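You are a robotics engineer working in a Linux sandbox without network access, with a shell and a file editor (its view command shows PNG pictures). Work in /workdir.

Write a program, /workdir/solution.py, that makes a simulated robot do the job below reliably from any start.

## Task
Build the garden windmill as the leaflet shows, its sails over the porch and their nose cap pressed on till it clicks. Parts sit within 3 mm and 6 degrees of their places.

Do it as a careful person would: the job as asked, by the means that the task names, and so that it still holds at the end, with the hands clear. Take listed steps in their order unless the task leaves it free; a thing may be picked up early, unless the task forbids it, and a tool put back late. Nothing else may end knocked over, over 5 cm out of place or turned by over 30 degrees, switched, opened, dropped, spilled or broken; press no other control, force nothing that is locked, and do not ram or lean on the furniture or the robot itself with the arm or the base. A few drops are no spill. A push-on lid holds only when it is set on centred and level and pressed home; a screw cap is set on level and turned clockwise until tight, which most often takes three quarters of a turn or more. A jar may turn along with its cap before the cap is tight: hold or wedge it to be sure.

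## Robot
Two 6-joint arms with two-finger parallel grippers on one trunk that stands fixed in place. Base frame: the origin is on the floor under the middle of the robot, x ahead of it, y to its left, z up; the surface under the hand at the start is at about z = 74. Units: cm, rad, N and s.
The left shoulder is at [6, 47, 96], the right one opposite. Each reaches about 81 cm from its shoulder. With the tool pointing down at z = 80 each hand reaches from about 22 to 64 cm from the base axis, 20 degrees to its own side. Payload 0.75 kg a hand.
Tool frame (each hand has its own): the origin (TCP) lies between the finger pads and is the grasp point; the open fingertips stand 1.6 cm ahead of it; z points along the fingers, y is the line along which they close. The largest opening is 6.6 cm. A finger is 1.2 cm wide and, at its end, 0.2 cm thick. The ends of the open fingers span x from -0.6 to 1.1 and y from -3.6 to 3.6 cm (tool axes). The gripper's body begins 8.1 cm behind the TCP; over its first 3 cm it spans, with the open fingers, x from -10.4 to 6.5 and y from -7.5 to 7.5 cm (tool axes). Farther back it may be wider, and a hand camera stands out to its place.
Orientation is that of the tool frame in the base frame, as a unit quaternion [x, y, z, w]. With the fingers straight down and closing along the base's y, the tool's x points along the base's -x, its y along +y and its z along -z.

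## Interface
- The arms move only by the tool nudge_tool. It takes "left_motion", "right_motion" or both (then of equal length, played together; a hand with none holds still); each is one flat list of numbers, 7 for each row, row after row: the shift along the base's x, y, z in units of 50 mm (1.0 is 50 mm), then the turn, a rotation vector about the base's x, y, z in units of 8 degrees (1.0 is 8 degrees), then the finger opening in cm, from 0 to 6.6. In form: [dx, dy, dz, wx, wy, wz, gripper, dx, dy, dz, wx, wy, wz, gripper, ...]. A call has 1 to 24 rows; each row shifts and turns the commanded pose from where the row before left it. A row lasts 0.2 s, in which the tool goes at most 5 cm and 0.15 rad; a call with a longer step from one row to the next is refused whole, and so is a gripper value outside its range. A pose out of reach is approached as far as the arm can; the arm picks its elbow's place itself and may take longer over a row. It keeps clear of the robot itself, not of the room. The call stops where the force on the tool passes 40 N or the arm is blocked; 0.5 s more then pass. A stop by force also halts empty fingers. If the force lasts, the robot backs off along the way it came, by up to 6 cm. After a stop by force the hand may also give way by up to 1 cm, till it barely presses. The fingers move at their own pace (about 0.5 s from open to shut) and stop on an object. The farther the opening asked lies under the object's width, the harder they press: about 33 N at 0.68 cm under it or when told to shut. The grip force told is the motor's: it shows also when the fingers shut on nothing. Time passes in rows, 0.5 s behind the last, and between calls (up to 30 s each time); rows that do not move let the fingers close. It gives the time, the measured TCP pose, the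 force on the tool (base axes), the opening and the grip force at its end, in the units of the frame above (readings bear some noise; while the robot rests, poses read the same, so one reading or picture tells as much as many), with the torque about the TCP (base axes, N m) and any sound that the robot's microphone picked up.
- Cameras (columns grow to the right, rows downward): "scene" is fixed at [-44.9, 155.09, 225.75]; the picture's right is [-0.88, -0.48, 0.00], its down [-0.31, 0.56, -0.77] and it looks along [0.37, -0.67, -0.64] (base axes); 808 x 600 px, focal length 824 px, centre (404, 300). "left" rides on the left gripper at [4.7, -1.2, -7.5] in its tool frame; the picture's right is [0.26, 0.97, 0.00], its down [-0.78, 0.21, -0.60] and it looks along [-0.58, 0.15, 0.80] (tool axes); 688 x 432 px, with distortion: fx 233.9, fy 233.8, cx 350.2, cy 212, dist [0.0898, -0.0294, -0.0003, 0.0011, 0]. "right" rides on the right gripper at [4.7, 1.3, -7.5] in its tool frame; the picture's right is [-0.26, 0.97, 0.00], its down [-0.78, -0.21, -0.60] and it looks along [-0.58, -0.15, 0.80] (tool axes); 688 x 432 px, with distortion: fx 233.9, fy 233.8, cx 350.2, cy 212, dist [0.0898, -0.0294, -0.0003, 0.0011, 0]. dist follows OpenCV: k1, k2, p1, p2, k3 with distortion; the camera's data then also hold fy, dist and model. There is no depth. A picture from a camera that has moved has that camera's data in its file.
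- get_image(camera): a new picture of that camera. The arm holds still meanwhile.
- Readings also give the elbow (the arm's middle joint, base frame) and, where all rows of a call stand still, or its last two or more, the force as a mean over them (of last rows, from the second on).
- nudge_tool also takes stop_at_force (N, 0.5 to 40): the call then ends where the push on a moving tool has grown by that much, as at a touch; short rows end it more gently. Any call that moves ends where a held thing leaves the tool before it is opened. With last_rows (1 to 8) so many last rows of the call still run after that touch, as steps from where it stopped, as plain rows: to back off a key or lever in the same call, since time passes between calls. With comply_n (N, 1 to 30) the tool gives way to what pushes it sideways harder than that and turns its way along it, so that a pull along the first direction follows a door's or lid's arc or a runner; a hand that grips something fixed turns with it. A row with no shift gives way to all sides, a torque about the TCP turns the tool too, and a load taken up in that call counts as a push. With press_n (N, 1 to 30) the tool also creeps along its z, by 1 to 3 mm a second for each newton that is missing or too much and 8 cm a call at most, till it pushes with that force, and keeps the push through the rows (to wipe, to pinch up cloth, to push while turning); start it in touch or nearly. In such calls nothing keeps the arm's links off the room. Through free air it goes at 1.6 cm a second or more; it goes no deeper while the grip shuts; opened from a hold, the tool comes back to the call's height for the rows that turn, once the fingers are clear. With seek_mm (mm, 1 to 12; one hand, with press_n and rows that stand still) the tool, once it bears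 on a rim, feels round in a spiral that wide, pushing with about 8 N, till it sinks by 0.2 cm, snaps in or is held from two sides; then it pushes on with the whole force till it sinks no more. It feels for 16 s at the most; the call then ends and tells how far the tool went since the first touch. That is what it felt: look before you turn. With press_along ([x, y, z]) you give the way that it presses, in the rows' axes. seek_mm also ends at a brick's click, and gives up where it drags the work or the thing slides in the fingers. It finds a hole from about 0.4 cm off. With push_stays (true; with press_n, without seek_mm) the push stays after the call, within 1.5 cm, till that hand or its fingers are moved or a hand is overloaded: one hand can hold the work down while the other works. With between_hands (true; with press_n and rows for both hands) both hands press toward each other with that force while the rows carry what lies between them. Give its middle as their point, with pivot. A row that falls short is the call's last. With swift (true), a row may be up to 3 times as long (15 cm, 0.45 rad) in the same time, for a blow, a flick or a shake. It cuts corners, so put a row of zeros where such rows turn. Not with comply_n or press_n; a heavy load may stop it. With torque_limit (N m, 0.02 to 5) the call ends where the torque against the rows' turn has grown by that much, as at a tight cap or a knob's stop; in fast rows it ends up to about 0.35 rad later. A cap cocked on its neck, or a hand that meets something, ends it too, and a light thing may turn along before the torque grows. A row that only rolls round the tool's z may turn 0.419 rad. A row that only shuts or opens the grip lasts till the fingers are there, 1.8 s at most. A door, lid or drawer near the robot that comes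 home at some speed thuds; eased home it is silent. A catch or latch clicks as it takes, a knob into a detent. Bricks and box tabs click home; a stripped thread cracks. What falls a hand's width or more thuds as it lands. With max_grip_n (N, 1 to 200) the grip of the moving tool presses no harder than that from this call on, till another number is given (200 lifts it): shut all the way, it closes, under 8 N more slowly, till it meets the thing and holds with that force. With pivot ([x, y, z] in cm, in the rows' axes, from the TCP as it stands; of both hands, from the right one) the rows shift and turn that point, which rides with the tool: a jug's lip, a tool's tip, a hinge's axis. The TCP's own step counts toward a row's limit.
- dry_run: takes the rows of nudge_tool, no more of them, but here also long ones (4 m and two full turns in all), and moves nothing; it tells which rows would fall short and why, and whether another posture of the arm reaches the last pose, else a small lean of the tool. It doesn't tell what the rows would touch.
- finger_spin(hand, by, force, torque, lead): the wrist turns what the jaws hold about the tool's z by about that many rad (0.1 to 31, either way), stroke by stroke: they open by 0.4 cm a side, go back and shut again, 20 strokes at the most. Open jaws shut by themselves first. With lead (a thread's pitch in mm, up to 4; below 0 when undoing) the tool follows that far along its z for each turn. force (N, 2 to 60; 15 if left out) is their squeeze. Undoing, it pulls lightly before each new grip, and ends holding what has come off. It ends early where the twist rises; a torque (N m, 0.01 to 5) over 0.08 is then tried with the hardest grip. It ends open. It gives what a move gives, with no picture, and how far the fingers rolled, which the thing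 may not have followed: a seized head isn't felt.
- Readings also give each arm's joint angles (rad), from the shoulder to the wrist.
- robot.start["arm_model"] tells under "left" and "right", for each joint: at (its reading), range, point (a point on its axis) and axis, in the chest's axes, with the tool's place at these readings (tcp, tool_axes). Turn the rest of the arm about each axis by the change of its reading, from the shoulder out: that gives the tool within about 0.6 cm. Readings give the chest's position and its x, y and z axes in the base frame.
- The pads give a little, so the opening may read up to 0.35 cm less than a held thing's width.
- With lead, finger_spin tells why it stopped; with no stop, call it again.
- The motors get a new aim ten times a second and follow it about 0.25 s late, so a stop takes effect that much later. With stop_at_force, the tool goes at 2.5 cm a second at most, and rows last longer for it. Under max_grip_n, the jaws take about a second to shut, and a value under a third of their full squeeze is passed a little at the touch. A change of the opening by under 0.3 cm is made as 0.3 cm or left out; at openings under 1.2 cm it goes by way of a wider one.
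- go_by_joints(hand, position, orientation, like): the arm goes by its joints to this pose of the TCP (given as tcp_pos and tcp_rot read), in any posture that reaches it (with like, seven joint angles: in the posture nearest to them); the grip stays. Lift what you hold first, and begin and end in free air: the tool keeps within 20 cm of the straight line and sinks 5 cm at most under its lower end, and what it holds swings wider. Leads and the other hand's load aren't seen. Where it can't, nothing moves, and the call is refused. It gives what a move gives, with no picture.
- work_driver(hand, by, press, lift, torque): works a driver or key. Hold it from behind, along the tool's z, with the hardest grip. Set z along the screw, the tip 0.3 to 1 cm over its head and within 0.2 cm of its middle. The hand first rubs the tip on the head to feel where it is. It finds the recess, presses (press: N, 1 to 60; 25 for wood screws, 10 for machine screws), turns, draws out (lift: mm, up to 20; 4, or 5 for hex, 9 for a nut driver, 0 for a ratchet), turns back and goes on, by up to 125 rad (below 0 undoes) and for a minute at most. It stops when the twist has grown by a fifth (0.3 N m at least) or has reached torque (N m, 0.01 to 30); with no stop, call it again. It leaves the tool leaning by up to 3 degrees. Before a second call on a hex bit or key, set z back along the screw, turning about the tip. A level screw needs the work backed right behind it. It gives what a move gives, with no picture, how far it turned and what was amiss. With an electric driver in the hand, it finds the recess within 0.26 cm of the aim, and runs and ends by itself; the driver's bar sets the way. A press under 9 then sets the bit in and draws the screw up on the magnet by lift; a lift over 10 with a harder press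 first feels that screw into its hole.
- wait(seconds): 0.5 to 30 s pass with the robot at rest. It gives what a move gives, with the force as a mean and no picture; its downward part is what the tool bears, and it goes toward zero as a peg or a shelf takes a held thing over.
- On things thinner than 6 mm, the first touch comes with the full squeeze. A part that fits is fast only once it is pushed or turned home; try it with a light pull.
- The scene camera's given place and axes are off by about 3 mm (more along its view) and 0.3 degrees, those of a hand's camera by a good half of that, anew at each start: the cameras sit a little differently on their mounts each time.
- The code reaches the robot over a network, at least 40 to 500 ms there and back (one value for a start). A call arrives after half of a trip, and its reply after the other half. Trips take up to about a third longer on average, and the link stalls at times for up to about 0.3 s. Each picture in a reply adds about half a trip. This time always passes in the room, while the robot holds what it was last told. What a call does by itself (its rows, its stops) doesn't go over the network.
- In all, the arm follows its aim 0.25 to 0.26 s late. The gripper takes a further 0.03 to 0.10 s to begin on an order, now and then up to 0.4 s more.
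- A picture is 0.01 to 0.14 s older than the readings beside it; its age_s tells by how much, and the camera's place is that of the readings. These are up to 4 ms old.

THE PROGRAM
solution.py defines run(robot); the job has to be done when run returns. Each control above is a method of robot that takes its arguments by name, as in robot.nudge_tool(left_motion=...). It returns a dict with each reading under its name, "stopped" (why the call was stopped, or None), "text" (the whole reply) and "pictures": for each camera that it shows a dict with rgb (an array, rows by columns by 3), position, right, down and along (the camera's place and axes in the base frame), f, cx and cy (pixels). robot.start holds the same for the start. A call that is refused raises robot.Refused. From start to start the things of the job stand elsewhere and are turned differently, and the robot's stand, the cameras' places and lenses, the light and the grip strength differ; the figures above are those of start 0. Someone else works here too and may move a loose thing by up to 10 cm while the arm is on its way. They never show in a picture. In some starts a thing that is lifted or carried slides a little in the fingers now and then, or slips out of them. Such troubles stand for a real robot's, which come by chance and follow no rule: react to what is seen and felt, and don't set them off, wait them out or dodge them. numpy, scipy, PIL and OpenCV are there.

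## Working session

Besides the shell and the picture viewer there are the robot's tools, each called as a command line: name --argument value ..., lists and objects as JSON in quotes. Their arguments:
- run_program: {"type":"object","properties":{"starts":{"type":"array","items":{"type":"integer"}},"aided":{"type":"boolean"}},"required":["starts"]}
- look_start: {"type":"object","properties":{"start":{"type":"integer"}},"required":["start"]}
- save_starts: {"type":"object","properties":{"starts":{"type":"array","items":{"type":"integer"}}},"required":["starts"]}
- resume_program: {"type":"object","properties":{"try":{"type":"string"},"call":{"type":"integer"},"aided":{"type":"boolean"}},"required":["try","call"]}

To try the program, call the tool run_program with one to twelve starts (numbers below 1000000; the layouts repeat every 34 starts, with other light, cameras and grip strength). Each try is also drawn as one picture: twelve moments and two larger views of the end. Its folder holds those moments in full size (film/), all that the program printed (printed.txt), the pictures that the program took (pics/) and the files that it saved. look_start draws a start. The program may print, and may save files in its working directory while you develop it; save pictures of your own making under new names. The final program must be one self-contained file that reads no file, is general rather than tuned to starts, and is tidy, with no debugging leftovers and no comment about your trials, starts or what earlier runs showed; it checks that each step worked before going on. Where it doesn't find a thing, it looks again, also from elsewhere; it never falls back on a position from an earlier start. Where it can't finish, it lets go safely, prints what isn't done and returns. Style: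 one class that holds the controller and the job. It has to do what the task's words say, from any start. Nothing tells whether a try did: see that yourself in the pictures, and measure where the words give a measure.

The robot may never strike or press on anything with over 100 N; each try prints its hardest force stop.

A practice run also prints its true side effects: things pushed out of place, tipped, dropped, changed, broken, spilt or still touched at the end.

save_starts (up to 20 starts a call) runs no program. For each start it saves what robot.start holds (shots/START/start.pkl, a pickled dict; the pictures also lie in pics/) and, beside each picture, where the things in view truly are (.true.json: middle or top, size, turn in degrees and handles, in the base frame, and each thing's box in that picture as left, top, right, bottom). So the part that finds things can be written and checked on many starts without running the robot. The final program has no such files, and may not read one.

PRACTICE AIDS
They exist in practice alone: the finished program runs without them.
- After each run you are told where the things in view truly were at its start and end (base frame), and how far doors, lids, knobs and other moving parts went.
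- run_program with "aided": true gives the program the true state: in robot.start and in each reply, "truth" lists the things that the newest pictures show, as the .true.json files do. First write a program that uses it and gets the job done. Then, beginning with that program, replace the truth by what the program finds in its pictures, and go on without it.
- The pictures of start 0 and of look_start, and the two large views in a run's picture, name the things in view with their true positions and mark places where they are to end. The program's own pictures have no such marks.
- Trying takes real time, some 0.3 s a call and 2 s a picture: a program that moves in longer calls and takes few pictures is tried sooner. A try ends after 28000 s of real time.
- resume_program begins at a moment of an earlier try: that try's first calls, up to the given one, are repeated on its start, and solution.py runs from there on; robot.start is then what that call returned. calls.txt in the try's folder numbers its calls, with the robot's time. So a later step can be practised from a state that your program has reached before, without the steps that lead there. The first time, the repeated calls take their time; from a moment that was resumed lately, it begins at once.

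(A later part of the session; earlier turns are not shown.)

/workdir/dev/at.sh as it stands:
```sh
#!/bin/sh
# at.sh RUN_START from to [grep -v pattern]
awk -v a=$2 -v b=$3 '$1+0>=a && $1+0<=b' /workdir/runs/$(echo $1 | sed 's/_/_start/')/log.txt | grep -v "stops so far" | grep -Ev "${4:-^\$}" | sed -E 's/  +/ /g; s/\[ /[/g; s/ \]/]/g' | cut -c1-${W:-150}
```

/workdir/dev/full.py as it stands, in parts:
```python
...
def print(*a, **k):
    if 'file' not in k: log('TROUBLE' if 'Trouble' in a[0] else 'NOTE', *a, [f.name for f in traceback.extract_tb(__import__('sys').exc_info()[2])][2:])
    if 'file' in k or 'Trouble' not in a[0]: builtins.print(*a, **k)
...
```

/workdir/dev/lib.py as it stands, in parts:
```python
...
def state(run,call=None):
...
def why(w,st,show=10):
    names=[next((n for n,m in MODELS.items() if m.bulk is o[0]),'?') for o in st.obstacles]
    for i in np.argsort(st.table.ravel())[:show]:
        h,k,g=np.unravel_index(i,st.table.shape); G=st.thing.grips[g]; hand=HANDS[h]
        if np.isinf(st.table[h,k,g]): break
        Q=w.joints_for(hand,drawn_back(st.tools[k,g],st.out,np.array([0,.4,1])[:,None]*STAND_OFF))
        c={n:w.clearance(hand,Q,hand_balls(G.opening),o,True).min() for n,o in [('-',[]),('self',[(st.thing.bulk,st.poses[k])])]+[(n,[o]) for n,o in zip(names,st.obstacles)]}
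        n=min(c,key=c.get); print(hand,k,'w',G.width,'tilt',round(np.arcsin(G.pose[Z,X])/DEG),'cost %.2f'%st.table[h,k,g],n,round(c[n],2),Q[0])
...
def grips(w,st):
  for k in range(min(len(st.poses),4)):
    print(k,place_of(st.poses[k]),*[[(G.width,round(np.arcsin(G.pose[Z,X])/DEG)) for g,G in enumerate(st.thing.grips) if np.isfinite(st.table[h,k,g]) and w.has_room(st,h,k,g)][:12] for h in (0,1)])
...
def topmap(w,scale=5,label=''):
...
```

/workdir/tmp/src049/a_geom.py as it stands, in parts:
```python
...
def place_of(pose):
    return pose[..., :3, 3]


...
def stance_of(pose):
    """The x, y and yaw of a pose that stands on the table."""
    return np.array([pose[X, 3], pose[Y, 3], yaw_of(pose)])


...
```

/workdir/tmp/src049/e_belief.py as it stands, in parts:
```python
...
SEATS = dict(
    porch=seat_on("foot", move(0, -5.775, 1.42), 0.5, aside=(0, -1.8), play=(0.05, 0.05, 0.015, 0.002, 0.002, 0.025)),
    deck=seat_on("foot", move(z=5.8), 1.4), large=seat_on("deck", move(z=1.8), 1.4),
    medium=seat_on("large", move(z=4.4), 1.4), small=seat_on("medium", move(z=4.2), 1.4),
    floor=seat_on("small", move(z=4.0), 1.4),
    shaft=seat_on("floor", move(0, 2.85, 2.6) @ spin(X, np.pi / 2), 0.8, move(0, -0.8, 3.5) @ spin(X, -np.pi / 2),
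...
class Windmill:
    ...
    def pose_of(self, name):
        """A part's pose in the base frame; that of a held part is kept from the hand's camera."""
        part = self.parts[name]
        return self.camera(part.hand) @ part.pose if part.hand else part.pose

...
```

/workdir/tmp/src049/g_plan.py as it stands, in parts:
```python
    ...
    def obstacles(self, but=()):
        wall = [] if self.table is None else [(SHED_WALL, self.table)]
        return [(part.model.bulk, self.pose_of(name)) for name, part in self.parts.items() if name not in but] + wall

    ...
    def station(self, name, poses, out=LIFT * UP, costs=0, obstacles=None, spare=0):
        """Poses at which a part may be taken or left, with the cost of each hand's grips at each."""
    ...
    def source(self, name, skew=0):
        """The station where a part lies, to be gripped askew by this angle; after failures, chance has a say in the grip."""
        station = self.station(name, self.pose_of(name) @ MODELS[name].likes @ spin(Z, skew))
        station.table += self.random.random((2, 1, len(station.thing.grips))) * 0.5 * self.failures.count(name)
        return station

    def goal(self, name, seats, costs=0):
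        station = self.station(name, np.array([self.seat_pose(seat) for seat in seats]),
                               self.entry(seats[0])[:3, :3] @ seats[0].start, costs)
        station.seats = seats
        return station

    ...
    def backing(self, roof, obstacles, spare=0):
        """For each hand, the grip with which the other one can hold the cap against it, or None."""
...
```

```bash
cd /workdir && cat dev/lib.py; cat dev/debug.py; dev/at.sh 049_142 1150 1230 | tail -50; ls runs/049_start142 | grep state
```

```text
import os
os.environ.setdefault('OPENBLAS_NUM_THREADS','1')
import glob,pickle,time,sys,json
exec(compile(''.join(open(f).read() for f in sorted(glob.glob(os.environ.get('SRC','/workdir/src')+'/*.py'))),'/workdir/tmp/all.py','exec'))
open('/workdir/tmp/all.py','w').write(''.join(open(f).read() for f in sorted(glob.glob(os.environ.get('SRC','/workdir/src')+'/*.py'))))
np.set_printoptions(precision=2,suppress=True,linewidth=200)
def sdir(s): return glob.glob(f'/workdir/runs/01[567]_start{s}')[0]
def sheet(ims,cols,size,name='/workdir/tmp/a.png'):
    out=[]
    for im in ims:
        s=min(size[0]/im.shape[1],size[1]/im.shape[0]); im=cv2.resize(im,None,fx=s,fy=s,interpolation=cv2.INTER_AREA)
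        out.append(cv2.copyMakeBorder(im,0,max(0,size[1]-im.shape[0]),0,max(0,size[0]-im.shape[1]),0)[:size[1],:size[0]])
    while len(out)%cols: out.append(np.zeros_like(out[0]))
    cv2.imwrite(name,np.vstack([np.hstack(out[i:i+cols]) for i in range(0,len(out),cols)]))
def draw(rgb,pts,box=None,scale=2,label=''):
    """pts: list of (pixels, weights)"""
    if box is None: box=np.array([0,0,rgb.shape[1],rgb.shape[0]])
    box=np.array(box)
    im=cv2.resize(rgb[box[1]:box[3],box[0]:box[2],::-1],None,fx=scale,fy=scale,interpolation=cv2.INTER_CUBIC)
    for uv,w in pts:
        for i,p in enumerate((uv-box[:2]+.5)*scale-.5):
            cv2.circle(im,tuple(int(round(v*16)) for v in p),16,(255,255,0) if w is None or w[i]>0.25 else (255,0,255),-1,cv2.LINE_AA,4)
    cv2.putText(im,label,(4,18),0,.6,(0,255,0),2)
    return im
TRUE={'windmill foot':'foot','porch':'porch','stage deck':'deck','white railing':'railing','large thatched storey':'large','medium thatched storey':'medium','small thatched storey':'small','green cap floor':'floor','windshaft':'shaft','cap roof':'roof','cream sail pair':'cream','red sail pair':'red','red finial':'finial','yellow nose cap':'nose','nose cap':'nose'}
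class Fake:
    def __init__(s,n):
        s.start=pickle.load(open(f'/workdir/shots/{n}/start.pkl','rb')); s.k={'left':0,'right':0}; s.n=n; s.truth={}
    def get_image(s,camera):
        r=pickle.load(open(f'{sdir(s.n)}/{camera}{s.k[camera]}.pkl','rb')); s.k[camera]+=1
        for t in r['truth']:
            s.truth[TRUE.get(t['name'],t['name'])]=upright(*t['centre'][:2],t['foot_top_z'][0],t['yaw']*DEG)
            if t['name'] not in TRUE: s.other=t
        return r
def overlay(w,v,scale=2,box=None,label='',names=None):
    pts=[]; v.pose=w.camera(v.hand,v.joints)
    for n in names or w.parts:
        e=visible_edges(v,w.scene_of(v,n))
        if len(e.pixels)>3: pts.append((e.pixels,edge_strength(v,e,1).max(1)))
    return draw(v.rgb,pts,box,scale,label)
def state(run,call=None):
    d='/workdir/runs/'+run.replace('_','_start'); f=d+'/state%04d.pkl'%call if call else sorted(glob.glob(d+'/state*.pkl'))[-1]
    w=Windmill.__new__(Windmill); n,d=pickle.load(open(f,'rb')); vars(w).update(d)
    w.failures = getattr(w, 'failures', [])
    for a in w.arms.values(): a.push = np.resize(a.push, 6)
    for n, p in w.parts.items():
        if hasattr(p, 'seated'): p.seat = 'SEATS' if p.seated else 'HOLDERS' if p.on in FIXTURES else None; del p.seated
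        p.model, p.seat = MODELS[n], p.seat and (SEATS[p.seat[1]] if isinstance(p.seat, tuple) else globals()[p.seat][n])
    return w
def why(w,st,show=10):
    names=[next((n for n,m in MODELS.items() if m.bulk is o[0]),'?') for o in st.obstacles]
    for i in np.argsort(st.table.ravel())[:show]:
        h,k,g=np.unravel_index(i,st.table.shape); G=st.thing.grips[g]; hand=HANDS[h]
        if np.isinf(st.table[h,k,g]): break
        Q=w.joints_for(hand,drawn_back(st.tools[k,g],st.out,np.array([0,.4,1])[:,None]*STAND_OFF))
        c={n:w.clearance(hand,Q,hand_balls(G.opening),o,True).min() for n,o in [('-',[]),('self',[(st.thing.bulk,st.poses[k])])]+[(n,[o]) for n,o in zip(names,st.obstacles)]}
        n=min(c,key=c.get); print(hand,k,'w',G.width,'tilt',round(np.arcsin(G.pose[Z,X])/DEG),'cost %.2f'%st.table[h,k,g],n,round(c[n],2),Q[0])
def saved(f):
    """a view and a stand-in belief from a saved look"""
    if '/' not in f: r,c=f.rsplit('_',1); f='/workdir/runs/%s/v%04d.pkl'%(r.replace('_','_start'),int(c))
    d=pickle.load(open(f,'rb')); rgb=np.ascontiguousarray(cv2.imread(f[:-3]+'jpg')[...,::-1])
    v=Bag(rgb=rgb,f=d['f'],centre=d['centre'],pose=d['pose'],light=d['light'],hand=d['hand'],free=cv2.imdecode(d['free'],0),arm=d['arm'],parts=d['parts'],q={n:q for n,_,q in d['pts']},
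          tone=tones(cv2.GaussianBlur(rgb.astype(np.float32),(0,0),0.6)),plain=cv2.GaussianBlur(plain_tones(rgb),(0,0),0.6))
    v.whole=cv2.erode((rgb.max(2)>0).astype(np.uint8),np.ones((9,9)),borderValue=0)
    v.jaws=[(JAW,inv(v.arm.mount)@np.diag([1,s,1,1])@move(y=v.arm.width/2)) for s in (1,-1)]
    v.wood=likeness(v,v.tone,np.array(PAINTS['table']),np.float32(1))
    w=Windmill.__new__(Windmill); w.parts={n:Bag(model=MODELS[n],pose=p,hand=None) for n,p in d['parts'].items()}; w.random=np.random.default_rng(0)
    return w,v
def grips(w,st):
  for k in range(min(len(st.poses),4)):
    print(k,place_of(st.poses[k]),*[[(G.width,round(np.arcsin(G.pose[Z,X])/DEG)) for g,G in enumerate(st.thing.grips) if np.isfinite(st.table[h,k,g]) and w.has_room(st,h,k,g)][:12] for h in (0,1)])
def st0(run):
    d='/workdir/runs/'+run.replace('_','_start'); f=sorted(glob.glob(d+'/state*.pkl'))[0]
    w=Windmill.__new__(Windmill); n,d=pickle.load(open(f,'rb')); vars(w).update(d)
    for n, p in w.parts.items(): p.model, p.seat = MODELS[n], p.seat and (SEATS[p.seat[1]] if isinstance(p.seat, tuple) else globals()[p.seat][n])
    return w
def topmap(w,scale=5,label=''):
    im=np.full((int(80*scale),int(150*scale),3),255,np.uint8)
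    px=lambda p:np.c_[(75-p[:,1])*scale,(92-p[:,0])*scale].astype(np.int32)
    cv2.polylines(im,[px(apply(w.table,np.array([(1,1,0),(1,-1,0),(-1,-1,0),(-1,1,0)])*TABLE_HALF))],True,(0,0,0))
    cv2.line(im,(0,int((92-17.8)*scale)),(im.shape[1],int((92-17.8)*scale)),(255,0,0))
    for n in sorted(w.parts,key=lambda n:w.pose_of(n)[2,3]):
        for c,_ in MODELS[n].bulk.shapes:
            h=cv2.convexHull(px(apply(w.pose_of(n),c))); cv2.fillConvexPoly(im,h,[min(255,v)*.9 for v in PAINTS[MODELS[n].key][::-1]]); cv2.polylines(im,[h],True,(0,0,0))
    cv2.putText(im,label,(4,18),0,.6,(0,0,255),2)
    return im

# ---- dev harness
import pickle, time, os, traceback
np.set_printoptions(precision=2, suppress=True, linewidth=220)
class Counted:
    def __init__(s, r, n=0): s.r, s.n, s.start, s.Refused, s.last = r, n, r.start, r.Refused, r.start
    truth = (); watch = ()
    def __getattr__(s, k):
        def f(**kw):
            s.n += 1
            out = getattr(s.r, k)(**kw)
            if k != 'get_image': s.last = out
            elif 'truth' in out: s.truth = out['truth']
            for l in out['text'].split('\n'):
                if k != 'get_image' and not l.startswith(('time', 'left_', 'right_', 'chest', 'left joints', 'right joints', 'stops so far')): log('NOTE', l[:160])
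            return out
        return f
LOG = open('log.txt', 'w'); R = None
def log(*a):
    print(R.n if R else 0, *[('%.2f' % x if isinstance(x, float) else x) for x in a], file=LOG, flush=True)
Windmill.trace = lambda s, *a: (a[0] != 'cand' or R.n > 40) and log(*a)
_look, _snap = Windmill.look, Windmill.snap
def look(w, hand, *a, **k):
    v = _look(w, hand, *a, **k); v.pose = w.camera(hand)
    pts = [(n, visible_edges(v, w.scene_of(v, n)).pixels.astype(np.float32), f.quality) for n, f in v.fits.items() if f]
    pickle.dump(dict(pts=pts, pose=v.pose, f=v.f, centre=v.centre, light=v.light, hand=hand, arm=Bag(**{**vars(w.arms[hand]),'view':None}), free=cv2.imencode('.png', v.free)[1],
                     parts={n: w.pose_of(n) for n in w.parts}), open('v%04d.pkl' % R.n, 'wb'))
    log('  look', hand, ' '.join('%s:%d' % (n[:3] + n[8:], f.quality * 100) for n, f in v.fits.items() if f))
    for n in R.watch:
        if n in w.parts and R.truth:
            m = w.parts[n].model; c = apply(w.pose_of(n), [(m.low + m.high) / 2])[0]; t = min(R.truth, key=lambda t: length(t['centre'] - c))
            if length(t['centre'] - c) < 2.5: log('    true', t['name'][-8:], t['centre'], t['yaw'], t['tilt'], t['foot_top_z'], 'err', c - t['centre'])
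    return v
def snap(w, hand):
    v = _snap(w, hand); cv2.imwrite('v%04d.jpg' % R.n, v.rgb[..., ::-1], [cv2.IMWRITE_JPEG_QUALITY, 95, cv2.IMWRITE_JPEG_SAMPLING_FACTOR, cv2.IMWRITE_JPEG_SAMPLING_FACTOR_444]); return v
Windmill.look, Windmill.snap = look, snap
_edge = Windmill.edge_to; EDGE = open('edge.txt', 'w')
def edge(w, hand, joints, *a):
    arm = w.arms[hand]; start, before = arm.joints.copy(), arm.aim.copy(); out = _edge(w, hand, joints, *a)
    print(R.n, hand, (arm.load or 'none').split()[0], traceback.extract_stack()[-2].name, *['%.5f' % x for x in np.r_[start, joints, arm.joints, before, arm.aim, R.last[hand + '_wrist_force'], R.last[hand + '_moment']]], file=EDGE, flush=True); return out
Windmill.edge_to = edge
_drive = Windmill.drive; PUSH = open('push.txt', 'w')
def drive(w, **aims):
    try: return _drive(w, **aims)
    finally:
        for h in aims:
            a = w.arms[h]
            if a.push.any(): print(R.n, h, *['%.4f' % x for x in np.r_[a.joints, np.array(aims[h])[-1], a.push, R.last[h + '_wrist_force'], R.last[h + '_moment']]], file=PUSH, flush=True)
Windmill.drive = drive
def save(w, tag):
    d = {k: v for k, v in vars(w).items() if k != 'robot' and not callable(v)}
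    d['parts'] = {n: Bag(**{**vars(p), 'model': None, 'seat': p.seat and next((('SEATS', k) for k in SEATS if SEATS[k] is p.seat), 'HOLDERS')}) for n, p in w.parts.items()}
    pickle.dump((R.n, d), open('state%04d.pkl' % R.n, 'wb')); log('=====', tag, 'cpu', round(time.process_time()))
def begin(robot, resume=None):
    global R
    R = Counted(robot)
    if not resume or 'arm_model' in robot.start and robot.start.get('time', 1) == 0: return Windmill(R)
    if isinstance(resume, list):
        def miss(f):
            arms = pickle.load(open(f, 'rb'))[1]['arms']
            if 'left_tcp_pos' in robot.start: return sum(length(place_of(SHOULDERS[h] @ joint_frames(arms[h].joints)[-1]) - robot.start[h + '_tcp_pos']) for h in HANDS)
            return sum(length(place_of(SHOULDERS[h] @ joint_frames(arms[h].joints)[-1] @ arms[h].told_mount) - p['position']) for h, p in robot.start['pictures'].items() if h in HANDS)
        resume = min(['/workdir/runs/%s_start%s/state%04d.pkl' % (*r.split('_')[:2], int(r.split('_')[2])) for r in resume], key=miss)
    R.which = int(resume.split('_start')[1].split('/')[0])
    w = Windmill.__new__(Windmill); R.n, d = pickle.load(open(resume, 'rb')); vars(w).update(d); w.robot = R
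    w.failures = getattr(w, 'failures', [])
    for a in w.arms.values(): a.push = np.resize(a.push, 6)
    for n, p in w.parts.items():
        if hasattr(p, 'seated'): p.seat = 'SEATS' if p.seated else 'HOLDERS' if p.on in FIXTURES else None; del p.seated
        p.model, p.seat = MODELS[n], p.seat and (SEATS[p.seat[1]] if isinstance(p.seat, tuple) else globals()[p.seat][n])
    return w
1198 hover [0. 0. 2.35] [0.02 0. 2.33 0. 0. 0.] [-0.04 0. -0.06]
1199 lower [-0.15 0.04 2.04 -0. -0. -0.] [-0. 0. 0.]
1201 upset red 1 [-0.01 -0.04 0.02 -0.06 -0. -0.] 46.85
1201 look left cre:49 roo:42 flo:61 red:60
1202 upset red 1 [-0. 0.03 -0.01 0.06 0. -0.] 59.17
1202 look right cre:56 roo:34 dec:34 flo:59 foo:19 med:48 rac:40 rai1:50 rai8:60 red:54
1202 lower [0.12 0.02 1.75 -0. 0. 0.] [-0.02 -0.05 0.02]
1204 upset red 1 [0.01 -0.01 -0.02 -0.06 0. 0.] 43.93
1204 look left cre:51 roo:41 flo:64 red:59
1205 upset red 1 [-0.01 0. 0.02 0.06 -0. -0.] 50.21
1205 look right cre:54 roo:31 dec:36 flo:58 foo:22 med:49 rac:28 rai1:36 rai8:68 red:50
1205 lower [-0.19 0.05 1.39 0. -0. -0.] [-0.04 -0.05 0.03]
1207 upset red 1 [0.03 -0. -0.06 -0.05 -0.02 -0.01] 46.69
1207 look left cre:43 roo:33 flo:24 red:61
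1208 upset red 1 [-0.02 0.01 0.06 0.05 0.02 0.01] 58.71
1208 look right cre:12 roo:11 dec:33 sha:16 foo:25 med:29 rac:30 rai1:39 rai8:60 red:54
1208 lower [0.2 0.15 0.72 -0.02 -0. -0.01] [-0.2 -0.18 0.39]
1210 upset red 1 [0.05 -0.03 -0.05 -0.05 -0.01 -0.] 44.84
1210 look left cre:46 roo:41 flo:51 red:62
1211 upset red 0.30 [-0.05 0.02 0.04 0.04 0.02 0.] 52.57
1211 look right cre:21 roo:29 dec:34 sha:20 foo:22 med:58 rai1:33 rai8:66 red:51
1211 lower [0.08 0.18 0.49 -0.01 -0.01 0.] [-0.16 -0.19 0.34]
1213 upset red 1 [0.06 -0.02 -0.04 -0.04 -0.02 -0.] 43.38
1213 look left cre:44 roo:43 flo:51 red:61
1214 upset red 1 [-0.06 0.02 0.04 0.05 0.01 0.] 54.72
1214 look right cre:21 roo:28 dec:38 sha:17 foo:22 med:61 rac:12 rai1:41 rai8:75 red:52
1214 lower [0.13 0.12 0.22 0.01 -0. -0.] [-0.22 -0.2 0.39]
1216 upset red 1 [0.02 -0.01 -0.01 -0.05 -0.01 -0.] 41.33
1216 look left cre:44 roo:43 flo:55 red:60
1217 upset red 1 [-0.02 0.01 -0. 0.05 0.01 0.] 53.72
1217 look right cre:15 roo:27 dec:31 sha:15 foo:19 med:67 rac:1 rai1:40 rai8:73 red:52
1217 lower [0.18 0.14 -0.09 -0. -0.01 0.01] [-0.2 -0.2 0.4]
1222 look right cre:56 dec:36 foo:30 roo:37 flo:63 sma:59 rac:38 med:56 lar:48 sha:18 rai2:51 rai1:46 rai8:48 rai7:41 rai4:42 rai3:34 nos:60 red:55
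1223 look left cre:48 red:54 roo:42 flo:52
1223 left red True [0. 0.04 0.26 0.01 -0. 0.]
1226 look right cre:49 dec:47 foo:19 roo:45 sma:41 flo:67 med:54 lar:64 rac:56 sha:17 rai1:42 rai2:45 rai4:41 rai3:47 rai6:41 red:57
1228 look right cre:54 dec:29 foo:26 roo:36 flo:34 sha:38 sma:45 lar:50 rac:52 rai2:52 rai3:50 rai1:42 rai4:51 rai8:67 rai7:45 fin:66 nos:42 red:54
1228 review red 2
1228 ===== nose cpu 210
1228 TROUBLE Trouble with the nose: no hand can take the nose to its place. ['advance']
1228 ===== nose cpu 253
1228 TROUBLE Trouble with the nose: no hand can take the nose to its place. ['advance']
1228 ===== nose cpu 293
1228 TROUBLE Trouble with the nose: no hand can take the nose to its place. ['advance']
1228 ===== nose cpu 337
1228 TROUBLE Trouble with the nose: no hand can take the nose to its place. ['advance']
1228 ===== nose cpu 379
1228 TROUBLE Trouble with the nose: no hand can take the nose to its place. ['advance']
1229 NOTE Not done: nose, finial. []
1229 ===== end cpu 420
state0053.pkl
state0308.pkl
state0334.pkl
state0361.pkl
state0392.pkl
state0410.pkl
state0462.pkl
state0500.pkl
state0539.pkl
state0575.pkl
state0615.pkl
state0656.pkl
state0731.pkl
state0780.pkl
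state0838.pkl
state0867.pkl
state0883.pkl
state0909.pkl
state0934.pkl
state0965.pkl
state0987.pkl
state1021.pkl
state1046.pkl
state1121.pkl
state1171.pkl
state1228.pkl
state1229.pkl
```

View /workdir/runs/049_start142/film.png

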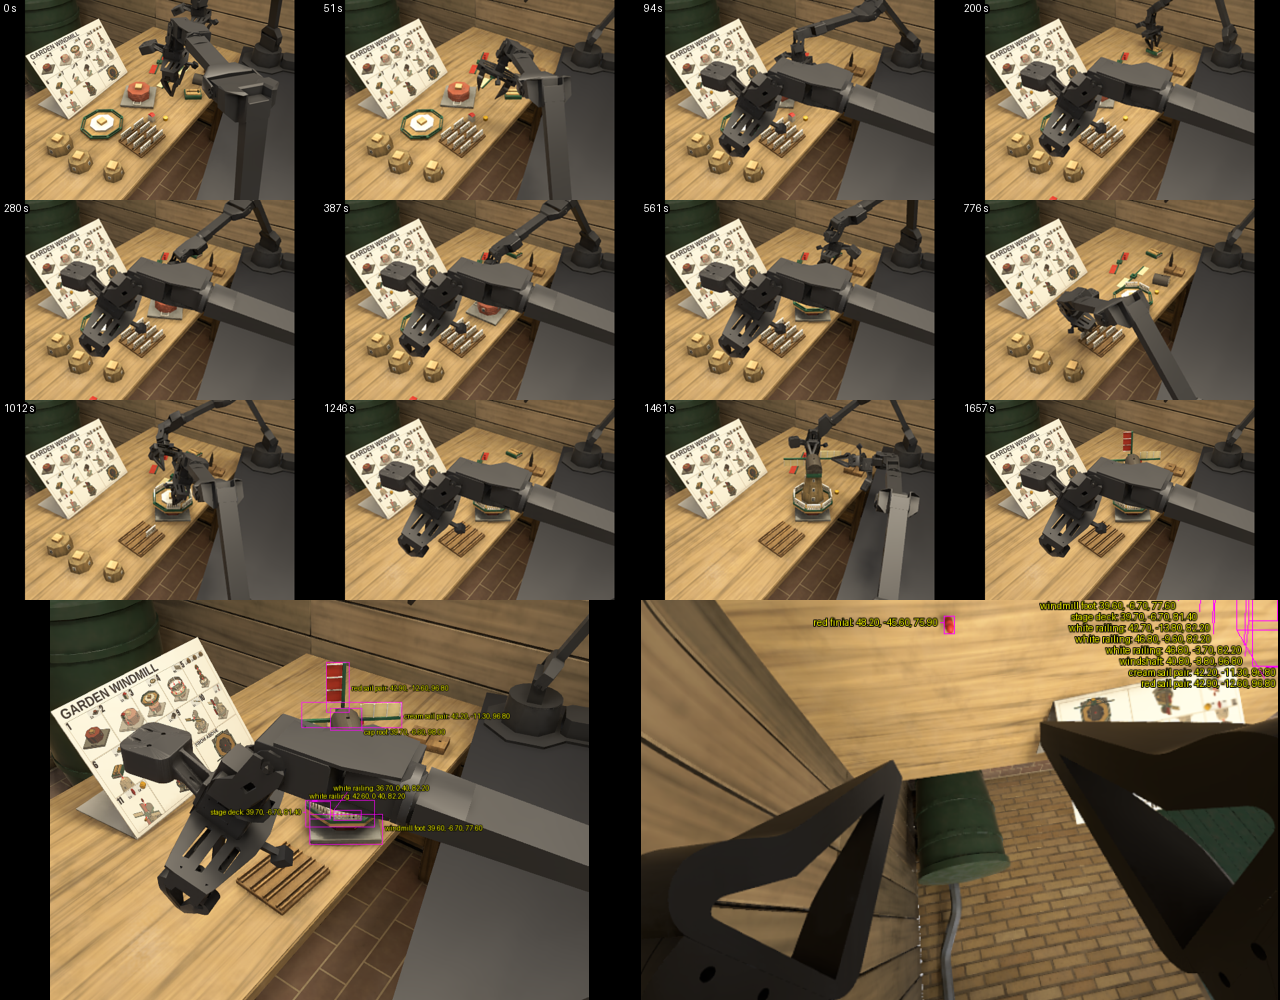

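```bash
cd /workdir && cat > tmp/t.py <<'E'
exec(open('/workdir/dev/lib.py').read())
w=state('049_142',1228)
print(place_of(w.pose_of('nose')),stance_of(w.pose_of('foot')),stance_of(w.pose_of('roof')))
src=w.source('nose'); goal=w.goal('nose',[SEATS['nose']])
print('src'); why(w,src,6); grips(w,src)
print('goal'); why(w,goal,6); grips(w,goal)
print([p and (p.hand,p.cost) for p in w.backing(w.pose_of('roof'),w.obstacles())])
st=w.station("cap", w.pose_of('roof')[None], obstacles=w.obstacles()); why(w,st,10); grips(w,st)
cv2.imwrite('tmp/a.png',np.vstack([topmap(state('049_142',53)),topmap(w)]))
E
python tmp/t.py; grep -E " site | slide |plan " runs/049_start142/log.txt | cut -c1-200 | head -40
```

```text
[ 31.62 -22.92  74.  ] [38.77 -7.05  0.39] [38.79 -6.94  0.47]
src
right 7 w 2.0 tilt 10 cost 0.06 red -3.09 [ 0.79  0.55  1.9  -0.09  0.83 -0.02]
right 6 w 2.0 tilt 10 cost 0.06 railing 1 -1.23 [ 0.77  0.55  1.91 -0.04  0.82  0.18]
right 8 w 2.0 tilt 10 cost 0.07 red -2.49 [ 0.82  0.55  1.91 -0.14  0.82 -0.22]
right 5 w 2.0 tilt 10 cost 0.07 - 0.28 [0.74 0.54 1.92 0.01 0.8  0.38]
right 9 w 2.0 tilt 10 cost 0.07 railing 1 -2.29 [ 0.84  0.54  1.93 -0.2   0.8  -0.42]
right 4 w 2.0 tilt 10 cost 0.08 - 0.28 [0.72 0.53 1.94 0.06 0.77 0.58]
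0 [ 31.62 -22.92  74.  ] [] [(2.0, -40), (2.0, -20), (2.0, -30), (2.0, -40), (2.0, -50), (2.0, -20), (2.0, -30), (2.0, -40), (2.0, -50), (2.0, 0), (2.0, -20), (2.0, -30)]
1 [ 31.62 -22.92  74.  ] [] [(2.0, -40), (2.0, -20), (2.0, -30), (2.0, -40), (2.0, -50), (2.0, -20), (2.0, -30), (2.0, -40), (2.0, -50), (2.0, 0), (2.0, -20), (2.0, -30)]
2 [ 31.62 -22.92  74.  ] [] [(2.0, -20), (2.0, -30), (2.0, -40), (2.0, -50), (2.0, -20), (2.0, -30), (2.0, -40), (2.0, -50), (2.0, 0), (2.0, -20), (2.0, -30), (2.0, -40)]
3 [ 31.62 -22.92  74.  ] [] [(2.0, -20), (2.0, -30), (2.0, -40), (2.0, -50), (2.0, 0), (2.0, -20), (2.0, -30), (2.0, -40), (2.0, -50), (2.0, 0), (2.0, -30), (2.0, -40)]
goal
right 0 w 2.0 tilt -20 cost 0.08 red 0.02 [ 0.34  0.5   1.77  1.46  1.29 -0.17]
right 0 w 2.0 tilt -10 cost 0.08 red 0.03 [ 0.33  0.62  1.62  1.42  1.47 -0.13]
right 0 w 2.0 tilt -20 cost 0.08 red 0.07 [0.34 0.5  1.72 1.36 1.29 0.16]
right 0 w 2.0 tilt -10 cost 0.08 red 0.12 [0.33 0.62 1.6  1.38 1.47 0.15]
right 0 w 2.0 tilt -20 cost 0.09 red 0.13 [ 0.33  0.52  1.81  1.55  1.32 -0.49]
right 0 w 2.0 tilt -10 cost 0.09 red 0.11 [ 0.33  0.63  1.64  1.46  1.48 -0.42]
0 [ 42.2  -13.32  96.81] [] []
[('right', np.float64(1.728279253490463)), ('left', np.float64(0.4805824901041879))]
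right 0 w 5.8 tilt 20 cost 0.12 red -2.22 [0.81 0.53 1.13 0.26 1.34 1.85]
right 0 w 5.8 tilt -20 cost 0.13 red -2.39 [ 0.82  0.55  1.09  0.26  1.35 -1.27]
right 0 w 5.8 tilt 30 cost 0.16 red -3.54 [0.74 0.5  1.23 0.45 1.26 1.72]
right 0 w 5.8 tilt -30 cost 0.17 red -3.1 [ 0.75  0.51  1.2   0.45  1.28 -1.4 ]
right 0 w 5.8 tilt 10 cost 0.19 red -2.13 [0.87 0.58 1.01 0.09 1.44 1.95]
left 0 w 5.8 tilt -30 cost 0.24 floor 0.31 [-0.98  0.59  1.05 -0.09  1.    0.14]
right 0 w 5.8 tilt -10 cost 0.25 red -1.0 [ 0.89  0.6   0.98  0.09  1.46 -1.18]
right 0 w 5.8 tilt 40 cost 0.26 red -3.05 [0.68 0.49 1.31 0.65 1.22 1.58]
right 0 w 5.8 tilt -40 cost 0.26 red -3.62 [ 0.69  0.5   1.29  0.64  1.23 -1.54]
left 0 w 5.8 tilt -40 cost 0.35 floor 0.31 [-0.97  0.49  1.3  -0.15  0.68  0.19]
0 [38.79 -6.94 96.01] [(5.8, 50), (5.8, -30), (5.8, -40), (5.8, -50)] [(5.8, 0)]
53 ===== site cpu 16
53 site [56.06 -9.85 -2.87] [array([39.  , -7.  , -2.87]), array([39.  , -7.  , -5.93])] ['porch', 'floor', 'nose'] 26.77
53 plan porch to None skew 0.00 left 0.80 1.85 0.34
77 plan floor to None skew 0.00 right 0.56 3.70 0.17
102 plan nose to None skew 0.00 right 0.69 2.00 0.34
133 slide [56.06 -9.84 -2.87] [39.   -7.   -2.87] 7 right 0.34
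153 slide [48.56 -8.78 -2.89] [39.   -7.   -2.87] 5 right 0.17
173 slide [41.38 -7.44 -2.89] [39.   -7.   -2.87] 3 right 0.17
190 slide [39.31 -7.16 -2.87] [39.   -7.   -5.93] 8 right -0.17
222 slide [39.7  -6.22  2.6 ] [39.   -7.   -5.93] 8 right -0.17
254 slide [39.33 -6.22  1.74] [39.   -7.   -5.93] 8 right -0.17
286 slide [38.02 -6.3   0.97] [39.   -7.   -5.93] 7 right -0.17
308 site [38.76 -7.1   0.39] [] [] 16.78
308 plan porch to None skew 0.00 left 3.91 1.85 -0.64
334 plan porch to foot skew 0.00 right 1.19 2.60 -0.50
361 plan deck to foot skew 0.00 left 0.89 3.00 -0.50
392 plan deck to foot skew 0.00 right 0.11 3.00 -0.17
410 plan railing 8 to deck skew 0.00 left 1.62 0.50 0.64
462 plan railing 1 to deck skew 0.00 left 0.26 0.50 0.17
500 plan railing 1 to deck skew 0.00 right 0.07 0.50 -0.00
539 plan railing 7 to deck skew 0.00 left 0.46 0.50 -0.34
575 plan railing 2 to deck skew 0.00 right 1.23 0.50 -0.50
615 plan railing 6 to deck skew 0.00 left 0.27 0.50 0.17
656 plan railing 3 to deck skew 0.00 left 0.48 0.50 -0.50
731 plan railing 5 to deck skew 0.00 left 0.26 0.50 0.17
780 plan railing 4 to deck skew 0.00 left 0.24 0.50 0.34
838 plan large to deck skew 0.00 left 1.20 3.00 -0.64
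867 plan large to deck skew 0.00 right 0.17 3.00 -0.17
883 plan medium to large skew 0.00 left 0.50 3.00 -0.50
909 plan small to medium skew 0.00 left 0.51 3.00 -0.50
934 plan floor to small skew 0.00 right 0.50 3.70 -0.00
965 plan floor to small skew 0.00 right 0.28 3.70 -0.17
987 plan shaft to floor skew 0.00 right 0.09 0.80 0.64
1021 plan roof to floor skew 0.00 right 0.94 5.80 -0.00
1046 plan cream to shaft skew 0.00 right 0.12 2.80 -0.17
1121 plan finial to None skew 0.00 right 0.47 1.40 0.17
1149 plan red to shaft skew 0.00 right 0.26 2.80 -0.17
1171 plan red to shaft skew 0.00 right 0.39 2.80 -0.34
```

```bash
cd /workdir && sed -n 60,226p src/b_models.py
```

```text
    solids = Bag(shapes=shapes, planes=np.vstack(planes), first=np.cumsum([0] + counts[:-1]),
                 owner=np.repeat(np.arange(len(shapes)), counts), corners=corners,
                 low=corners.min(0), high=corners.max(0),
                 paints=np.repeat([PAINTS[paint] for _, paint in shapes], counts, axis=0).astype(float))
    near, far = (distance_to(solids, middles + away * solids.planes[:, :3]) for away in (0.1, 0.45))
    solids.paints[(near > 0) & (far < 0)] *= 0.45
    outside = distance_to(solids, np.array(points)) > -1e-3
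    solids.points, solids.tangents = np.array(points)[outside], np.array(tangents)[outside]
    return solids


def distance_to(solids, points):
    """A lower bound of each point's distance from the solids; below zero inside."""
    heights = points @ solids.planes[:, :3].T + solids.planes[:, 3]
    return np.maximum.reduceat(heights, solids.first, axis=1).min(1)


def model(shapes, key, turns=1, bulk=None, grips=()):
    """A thing: its looks, the paint that gives it away, its symmetry, its bulk and where to hold it."""
    thing = solid_set(shapes, 0.16)
    thing.key, thing.turns, thing.grips, thing.templates = key, turns, grips, {}
    thing.likes = spin(Z, np.arange(turns) * 2 * np.pi / turns)
    thing.bulk = solid_set([(corners, key) for corners in bulk] if bulk else shapes, 1.2)
    thing.radius, thing.middle = length(thing.corners[:, :2]).max(), (thing.low + thing.high) / 2
    thing.weight = 0.006 * sum(ConvexHull(corners).volume for corners, _ in shapes)
    return thing


def grip(across, width, depth, tilts, at=(0, 0), spare=1.4, cost=0.0):
    """Jaws closing at these headings, fingertips down to this height, the tool leaning by these angles."""
    return [Bag(pose=upright(*at, depth + 0.3 * np.cos(t) + 0.5 * abs(np.sin(t)), a * DEG) @ spin(Y, np.pi + t) @ inv(PAD),
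                width=width, skew=0, opening=min(width + spare, WIDEST), cost=cost + (abs(t) - abs(tilts[0]) * DEG) ** 2)
            for a in across for t in np.multiply(tilts, DEG)]


def cocking(grip, opening):
    """By how much a part must be turned between the jaws to keep them this far open."""
    angles = np.linspace(0, 0.7, 15)
    return np.interp(opening + 0.05, grip.width / np.cos(angles) + np.tan(angles), angles)


PAD = move(0.4, 0, 1.25)
WIDEST = 6.6
BY_X, BY_Y = (90, 270), (0, 180)
LEANS = (0, 10, -10, 20, -20, 30, -30, 40, -40, 50, -50, 60, -60)


def pegged(shapes, height, key, turns, bulk):
    peg = stub(3, 3, height, height + 1.41)
    return model(shapes + [(peg, "pale")], key, turns, bulk + [peg], grip(BY_X + BY_Y, 3.0, height + 0.25, LEANS))


def foot_model():
    slab, body = stub(15, 15, 0, 1.42), lathe(8, (9.6, 1.42), (9.6, 5.79))
    frame = mirrored([(box(1.37, 1.69, -6.75, -4.7, 1.42, 1.91), "frame")])
    frame.append((box(-1.69, 1.69, -7.09, -6.75, 1.42, 1.91), "frame"))
    windows = around(4, [(box(-0.7, 0.7, -4.91, -4.7, 2.93, 4.6), "slab")])[1:]
    return pegged([(slab, "slab"), (body, "brick")] + frame + windows, 5.79, "brick", 1,
                  [slab, body, box(-1.69, 1.69, -7.09, -4.7, 1.42, 1.91)])


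def porch_model():
    return model([(post(2.6, 1.8, 0, 3.19), "white"), (prism([(-1.3, 3.19), (1.3, 3.19), (0, 3.92)], -0.9, 0.9), "red"),
                  (box(-0.79, 0.79, -0.95, -0.8, 0.6, 2.91), "door")], "red",
                 grips=grip(BY_X, 2.6, 2.0, LEANS) + grip(BY_Y, 1.85, 2.0, LEANS))


def deck_model():
    slant = np.tan(np.pi / 8)
    walls = [[(side * r * slant, -r, 0) for side in (1, -1) for r in radii] for radii in ((7.08, 7.41), (7.99, 8.3))]
    end = np.array([(2.74, -7.41, 0), (2.74, -7.99, 0)])
    walls.append(np.vstack([end, apply(spin(Z, np.pi / 4), end * (-1, 1, 1)), [(7.99 * slant, -7.99, 0)]]))
    rim = around(8, [(np.vstack([wall + 0.8 * UP, wall + 1.57 * UP]), "green") for wall in walls])
    plinth = lathe(8, (9.2, 0.8), (9.2, 1.8))
    return pegged([(lathe(8, (16.6, 0), (16.6, 0.8)), "plank"), (plinth, "white")] + rim, 1.8, "white", 4,
                  [lathe(8, (16.6, 0), (16.6, 1.57)), plinth])


def railing_model():
    balusters = [(post(0.42, 0.37, 1.1, 2.62) + (0.82 * k, 0, 0), "white") for k in range(-3, 4)]
    return model([(stub(5.4, 0.5, -1.1, 0) * (1, 1, -1), "white"), (post(5.4, 0.48, 2.62, 3.2), "white")] + balusters,
                 "white", 2, [post(5.4, 0.5, 0, 3.2)],
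                 grip(BY_Y, 0.5, 2.1, LEANS[:9]) + grip(BY_X, 5.4, 2.6, LEANS[:9], spare=0.8, cost=1.5))


def storey_model(width, height, window):
    body = lathe(8, (width, 0), (width - 1.2, height - 0.01))
    windows = around(4, [(box(-window / 2, window / 2, 0.25 - width / 2, -2, 1.35, 1.35 + 1.19 * window), "slab")])
    return pegged([(body, "thatch")] + windows, height - 0.01, "pale", 4, [body])


def floor_model():
    base = post(5.8, 7.8, 0, 1.8)
    cheeks = [box(0.5, 1.85, -2.06, 2.94, 1.8, 2.6), box(1.12, 1.85, -2.94, -2.06, 1.8, 2.6),
              box(0.5, 1.85, -3.4, -2.94, 1.8, 2.6)]
    return model([(base, "green"), (box(-1.85, 1.85, 2.94, 3.4, 1.8, 2.6), "pale"),
                  (box(-2.4, 2.4, -3.95, -3.8, 0.33, 1.47), "white")] + mirrored([(cheek, "pale") for cheek in cheeks]),
                 "green", 1, [base, post(3.7, 6.8, 1.8, 2.6)], grip(BY_X, 3.7, 1.98, LEANS))


def shaft_model():
    pieces = [post(0.8, 1.6, 0, 7.6), post(2, 1.6, 5.0, 5.7), stub(0.8, 1.2, 7.6, 8.8), stub(0.6, 0.9, 8.8, 10.0),
              lathe(12, (0.47, 10.0), (0.47, 10.7), (0.25, 10.88))]
    return model([(piece, "iron") for piece in pieces], "iron", 2,
                 grips=grip(BY_X, 0.8, 6.6, (50, -50, 60, -60, 70, -70) + LEANS[:9]))


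def roof_model():
    def arch(radius):
        return [(radius * np.cos(a), 1.2 + radius * np.sin(a)) for a in np.linspace(0, np.pi, 13)]

    body = prism([(-2.91, 0), (2.91, 0)] + arch(2.91), -3.9, 3.9)
    gable = [(prism(arch(2.48), -3.92, -3.8), "white")] + mirrored([(box(0.5, 1.95, -3.92, -3.8, 0, 1.2), "white")])
    holes = [(box(-0.5, 0.5, -3.93, -3.8, 0, 1.68), "hole"),
             (prism([(-0.35, 3), (0.35, 3), (-0.35, 4.08), (0.35, 4.08), (0, 4.12)], -0.45, 0.25), "hole")]
    return model([(body, "tar")] + gable + holes, "tar", 1, [body], grip(BY_X, 5.8, 0.5, LEANS))


def sails_model(cloth, hole_x, hole_y):
    arm = [(box(hole_x / 2, 1.4, -1.4, 1.4, 0, 1.2), "green"),
           (box(-hole_x / 2, hole_x / 2, hole_y / 2, 1.4, 0, 1.2), "green"),
           (box(1.4, 11.6, -0.33, 0.33, 0, 0.6), "green"), (box(3.2, 11.55, -3.4, -0.33, 0, 0.39), cloth)]
    bulk = [post(2.8, 2.8, 0, 1.2), post(23.2, 0.66, 0, 0.6)] + [corners for corners, _ in around(2, arm[3:])]
    return model(around(2, arm), cloth, 2, bulk, grip(BY_Y, 2.8, 0.25, LEANS) + grip(BY_X, 2.8, 0.72, LEANS, cost=0.4))


def finial_model():
    ball = lathe(12, *[(1.19 * np.cos(a), 3.21 + 0.59 * np.sin(a)) for a in np.arange(-75, 80, 30) * DEG])
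    pieces = [lathe(12, (0.3, 0), (0.56, 0.18), (0.56, 1.1)), lathe(12, (1.37, 1.1), (1.37, 2.4), (0.95, 2.6)), ball]
    return model([(piece, "red") for piece in pieces], "red", 24,
                 [lathe(8, (0.56, 0), (0.56, 1.1)), lathe(8, (1.4, 1.1), (1.4, 2.4), (1.1, 3.8))],
                 grip(range(0, 360, 15), 1.4, 1.45, LEANS + (75, -75, 90, -90)))


def nose_model():
    return model([(lathe(20, (1.99, 0), (1.99, 1.33), (1.2, 1.64), (0.3, 1.72)), "yellow")], "yellow", 24,
                 [lathe(8, (2, 0), (2, 1.7))], grip(range(0, 360, 15), 2.0, 0.3, LEANS[:11]))


RAILINGS = [f"railing {k + 1}" for k in range(8)]
RACK_PLACES = [move(x, 3.4 * row - 5.1, 1.0) for row in range(4) for x in (-3.5, 3.5)]
RACK = [(post(14, 12.4, 0, 1.0), "rack")] + [(box(-6.75, 6.75, y + 0.31 * side, y + 0.67 * side, 1.0, 1.7), "rack")
                                             for y in (-5.1, -1.7, 1.7, 5.1) for side in (1, -1)]
BLOCK = [(post(6, 5, 0, 3.2), "block"), (box(-3, 3, -7.5, -2.5, 0, 2), "block"),
         (box(-0.35, 0.35, -5.85, -5.15, 1.9, 2.01), "hole")]
BOARD = apply(spin(X, -29 * DEG), post(42, 0.02, 0, 30.2))
MODELS = dict(
    foot=foot_model(), porch=porch_model(), deck=deck_model(), **dict.fromkeys(RAILINGS, railing_model()),
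    large=storey_model(9.2, 4.4, 1.35), medium=storey_model(8.0, 4.2, 1.17),
    small=storey_model(6.8, 4.0, 1.0), floor=floor_model(), shaft=shaft_model(), roof=roof_model(),
    cream=sails_model("cream", 0.85, 1.27), red=sails_model("red", 0.96, 0.66),
    finial=finial_model(), nose=nose_model(), rack=model(RACK, "rack", 2, [post(14, 12.4, 0, 1.7)]),
    block=model(BLOCK, "block"),
    leaflet=model([(BOARD, "paper")], "paper", 1, [np.vstack([BOARD, BOARD * (1, 1, 0)])]))
MODELS["cap"] = Bag(bulk=MODELS["roof"].bulk, grips=grip(BY_X, 5.8, 0.3, LEANS, at=(0, 1.5)))
TOPPLED = dict(finial=[move(-1.9, 0, 0.685) @ spin(Y, np.pi / 2)])


def laden(name, seats):
    """One model for a thing and the parts that sit on it in these seats."""
    poses, shapes = {name: np.eye(4)}, list(MODELS[name].shapes)
    for other, seat in seats.items():
        poses[other], thing = poses[seat.on] @ seat.pose, MODELS[other]
        shapes += [(apply(poses[other], corners), paint) for corners, paint in (thing.bulk if other in RAILINGS else thing).shapes]
    return model(shapes, thing.key) if seats else MODELS[name]
```

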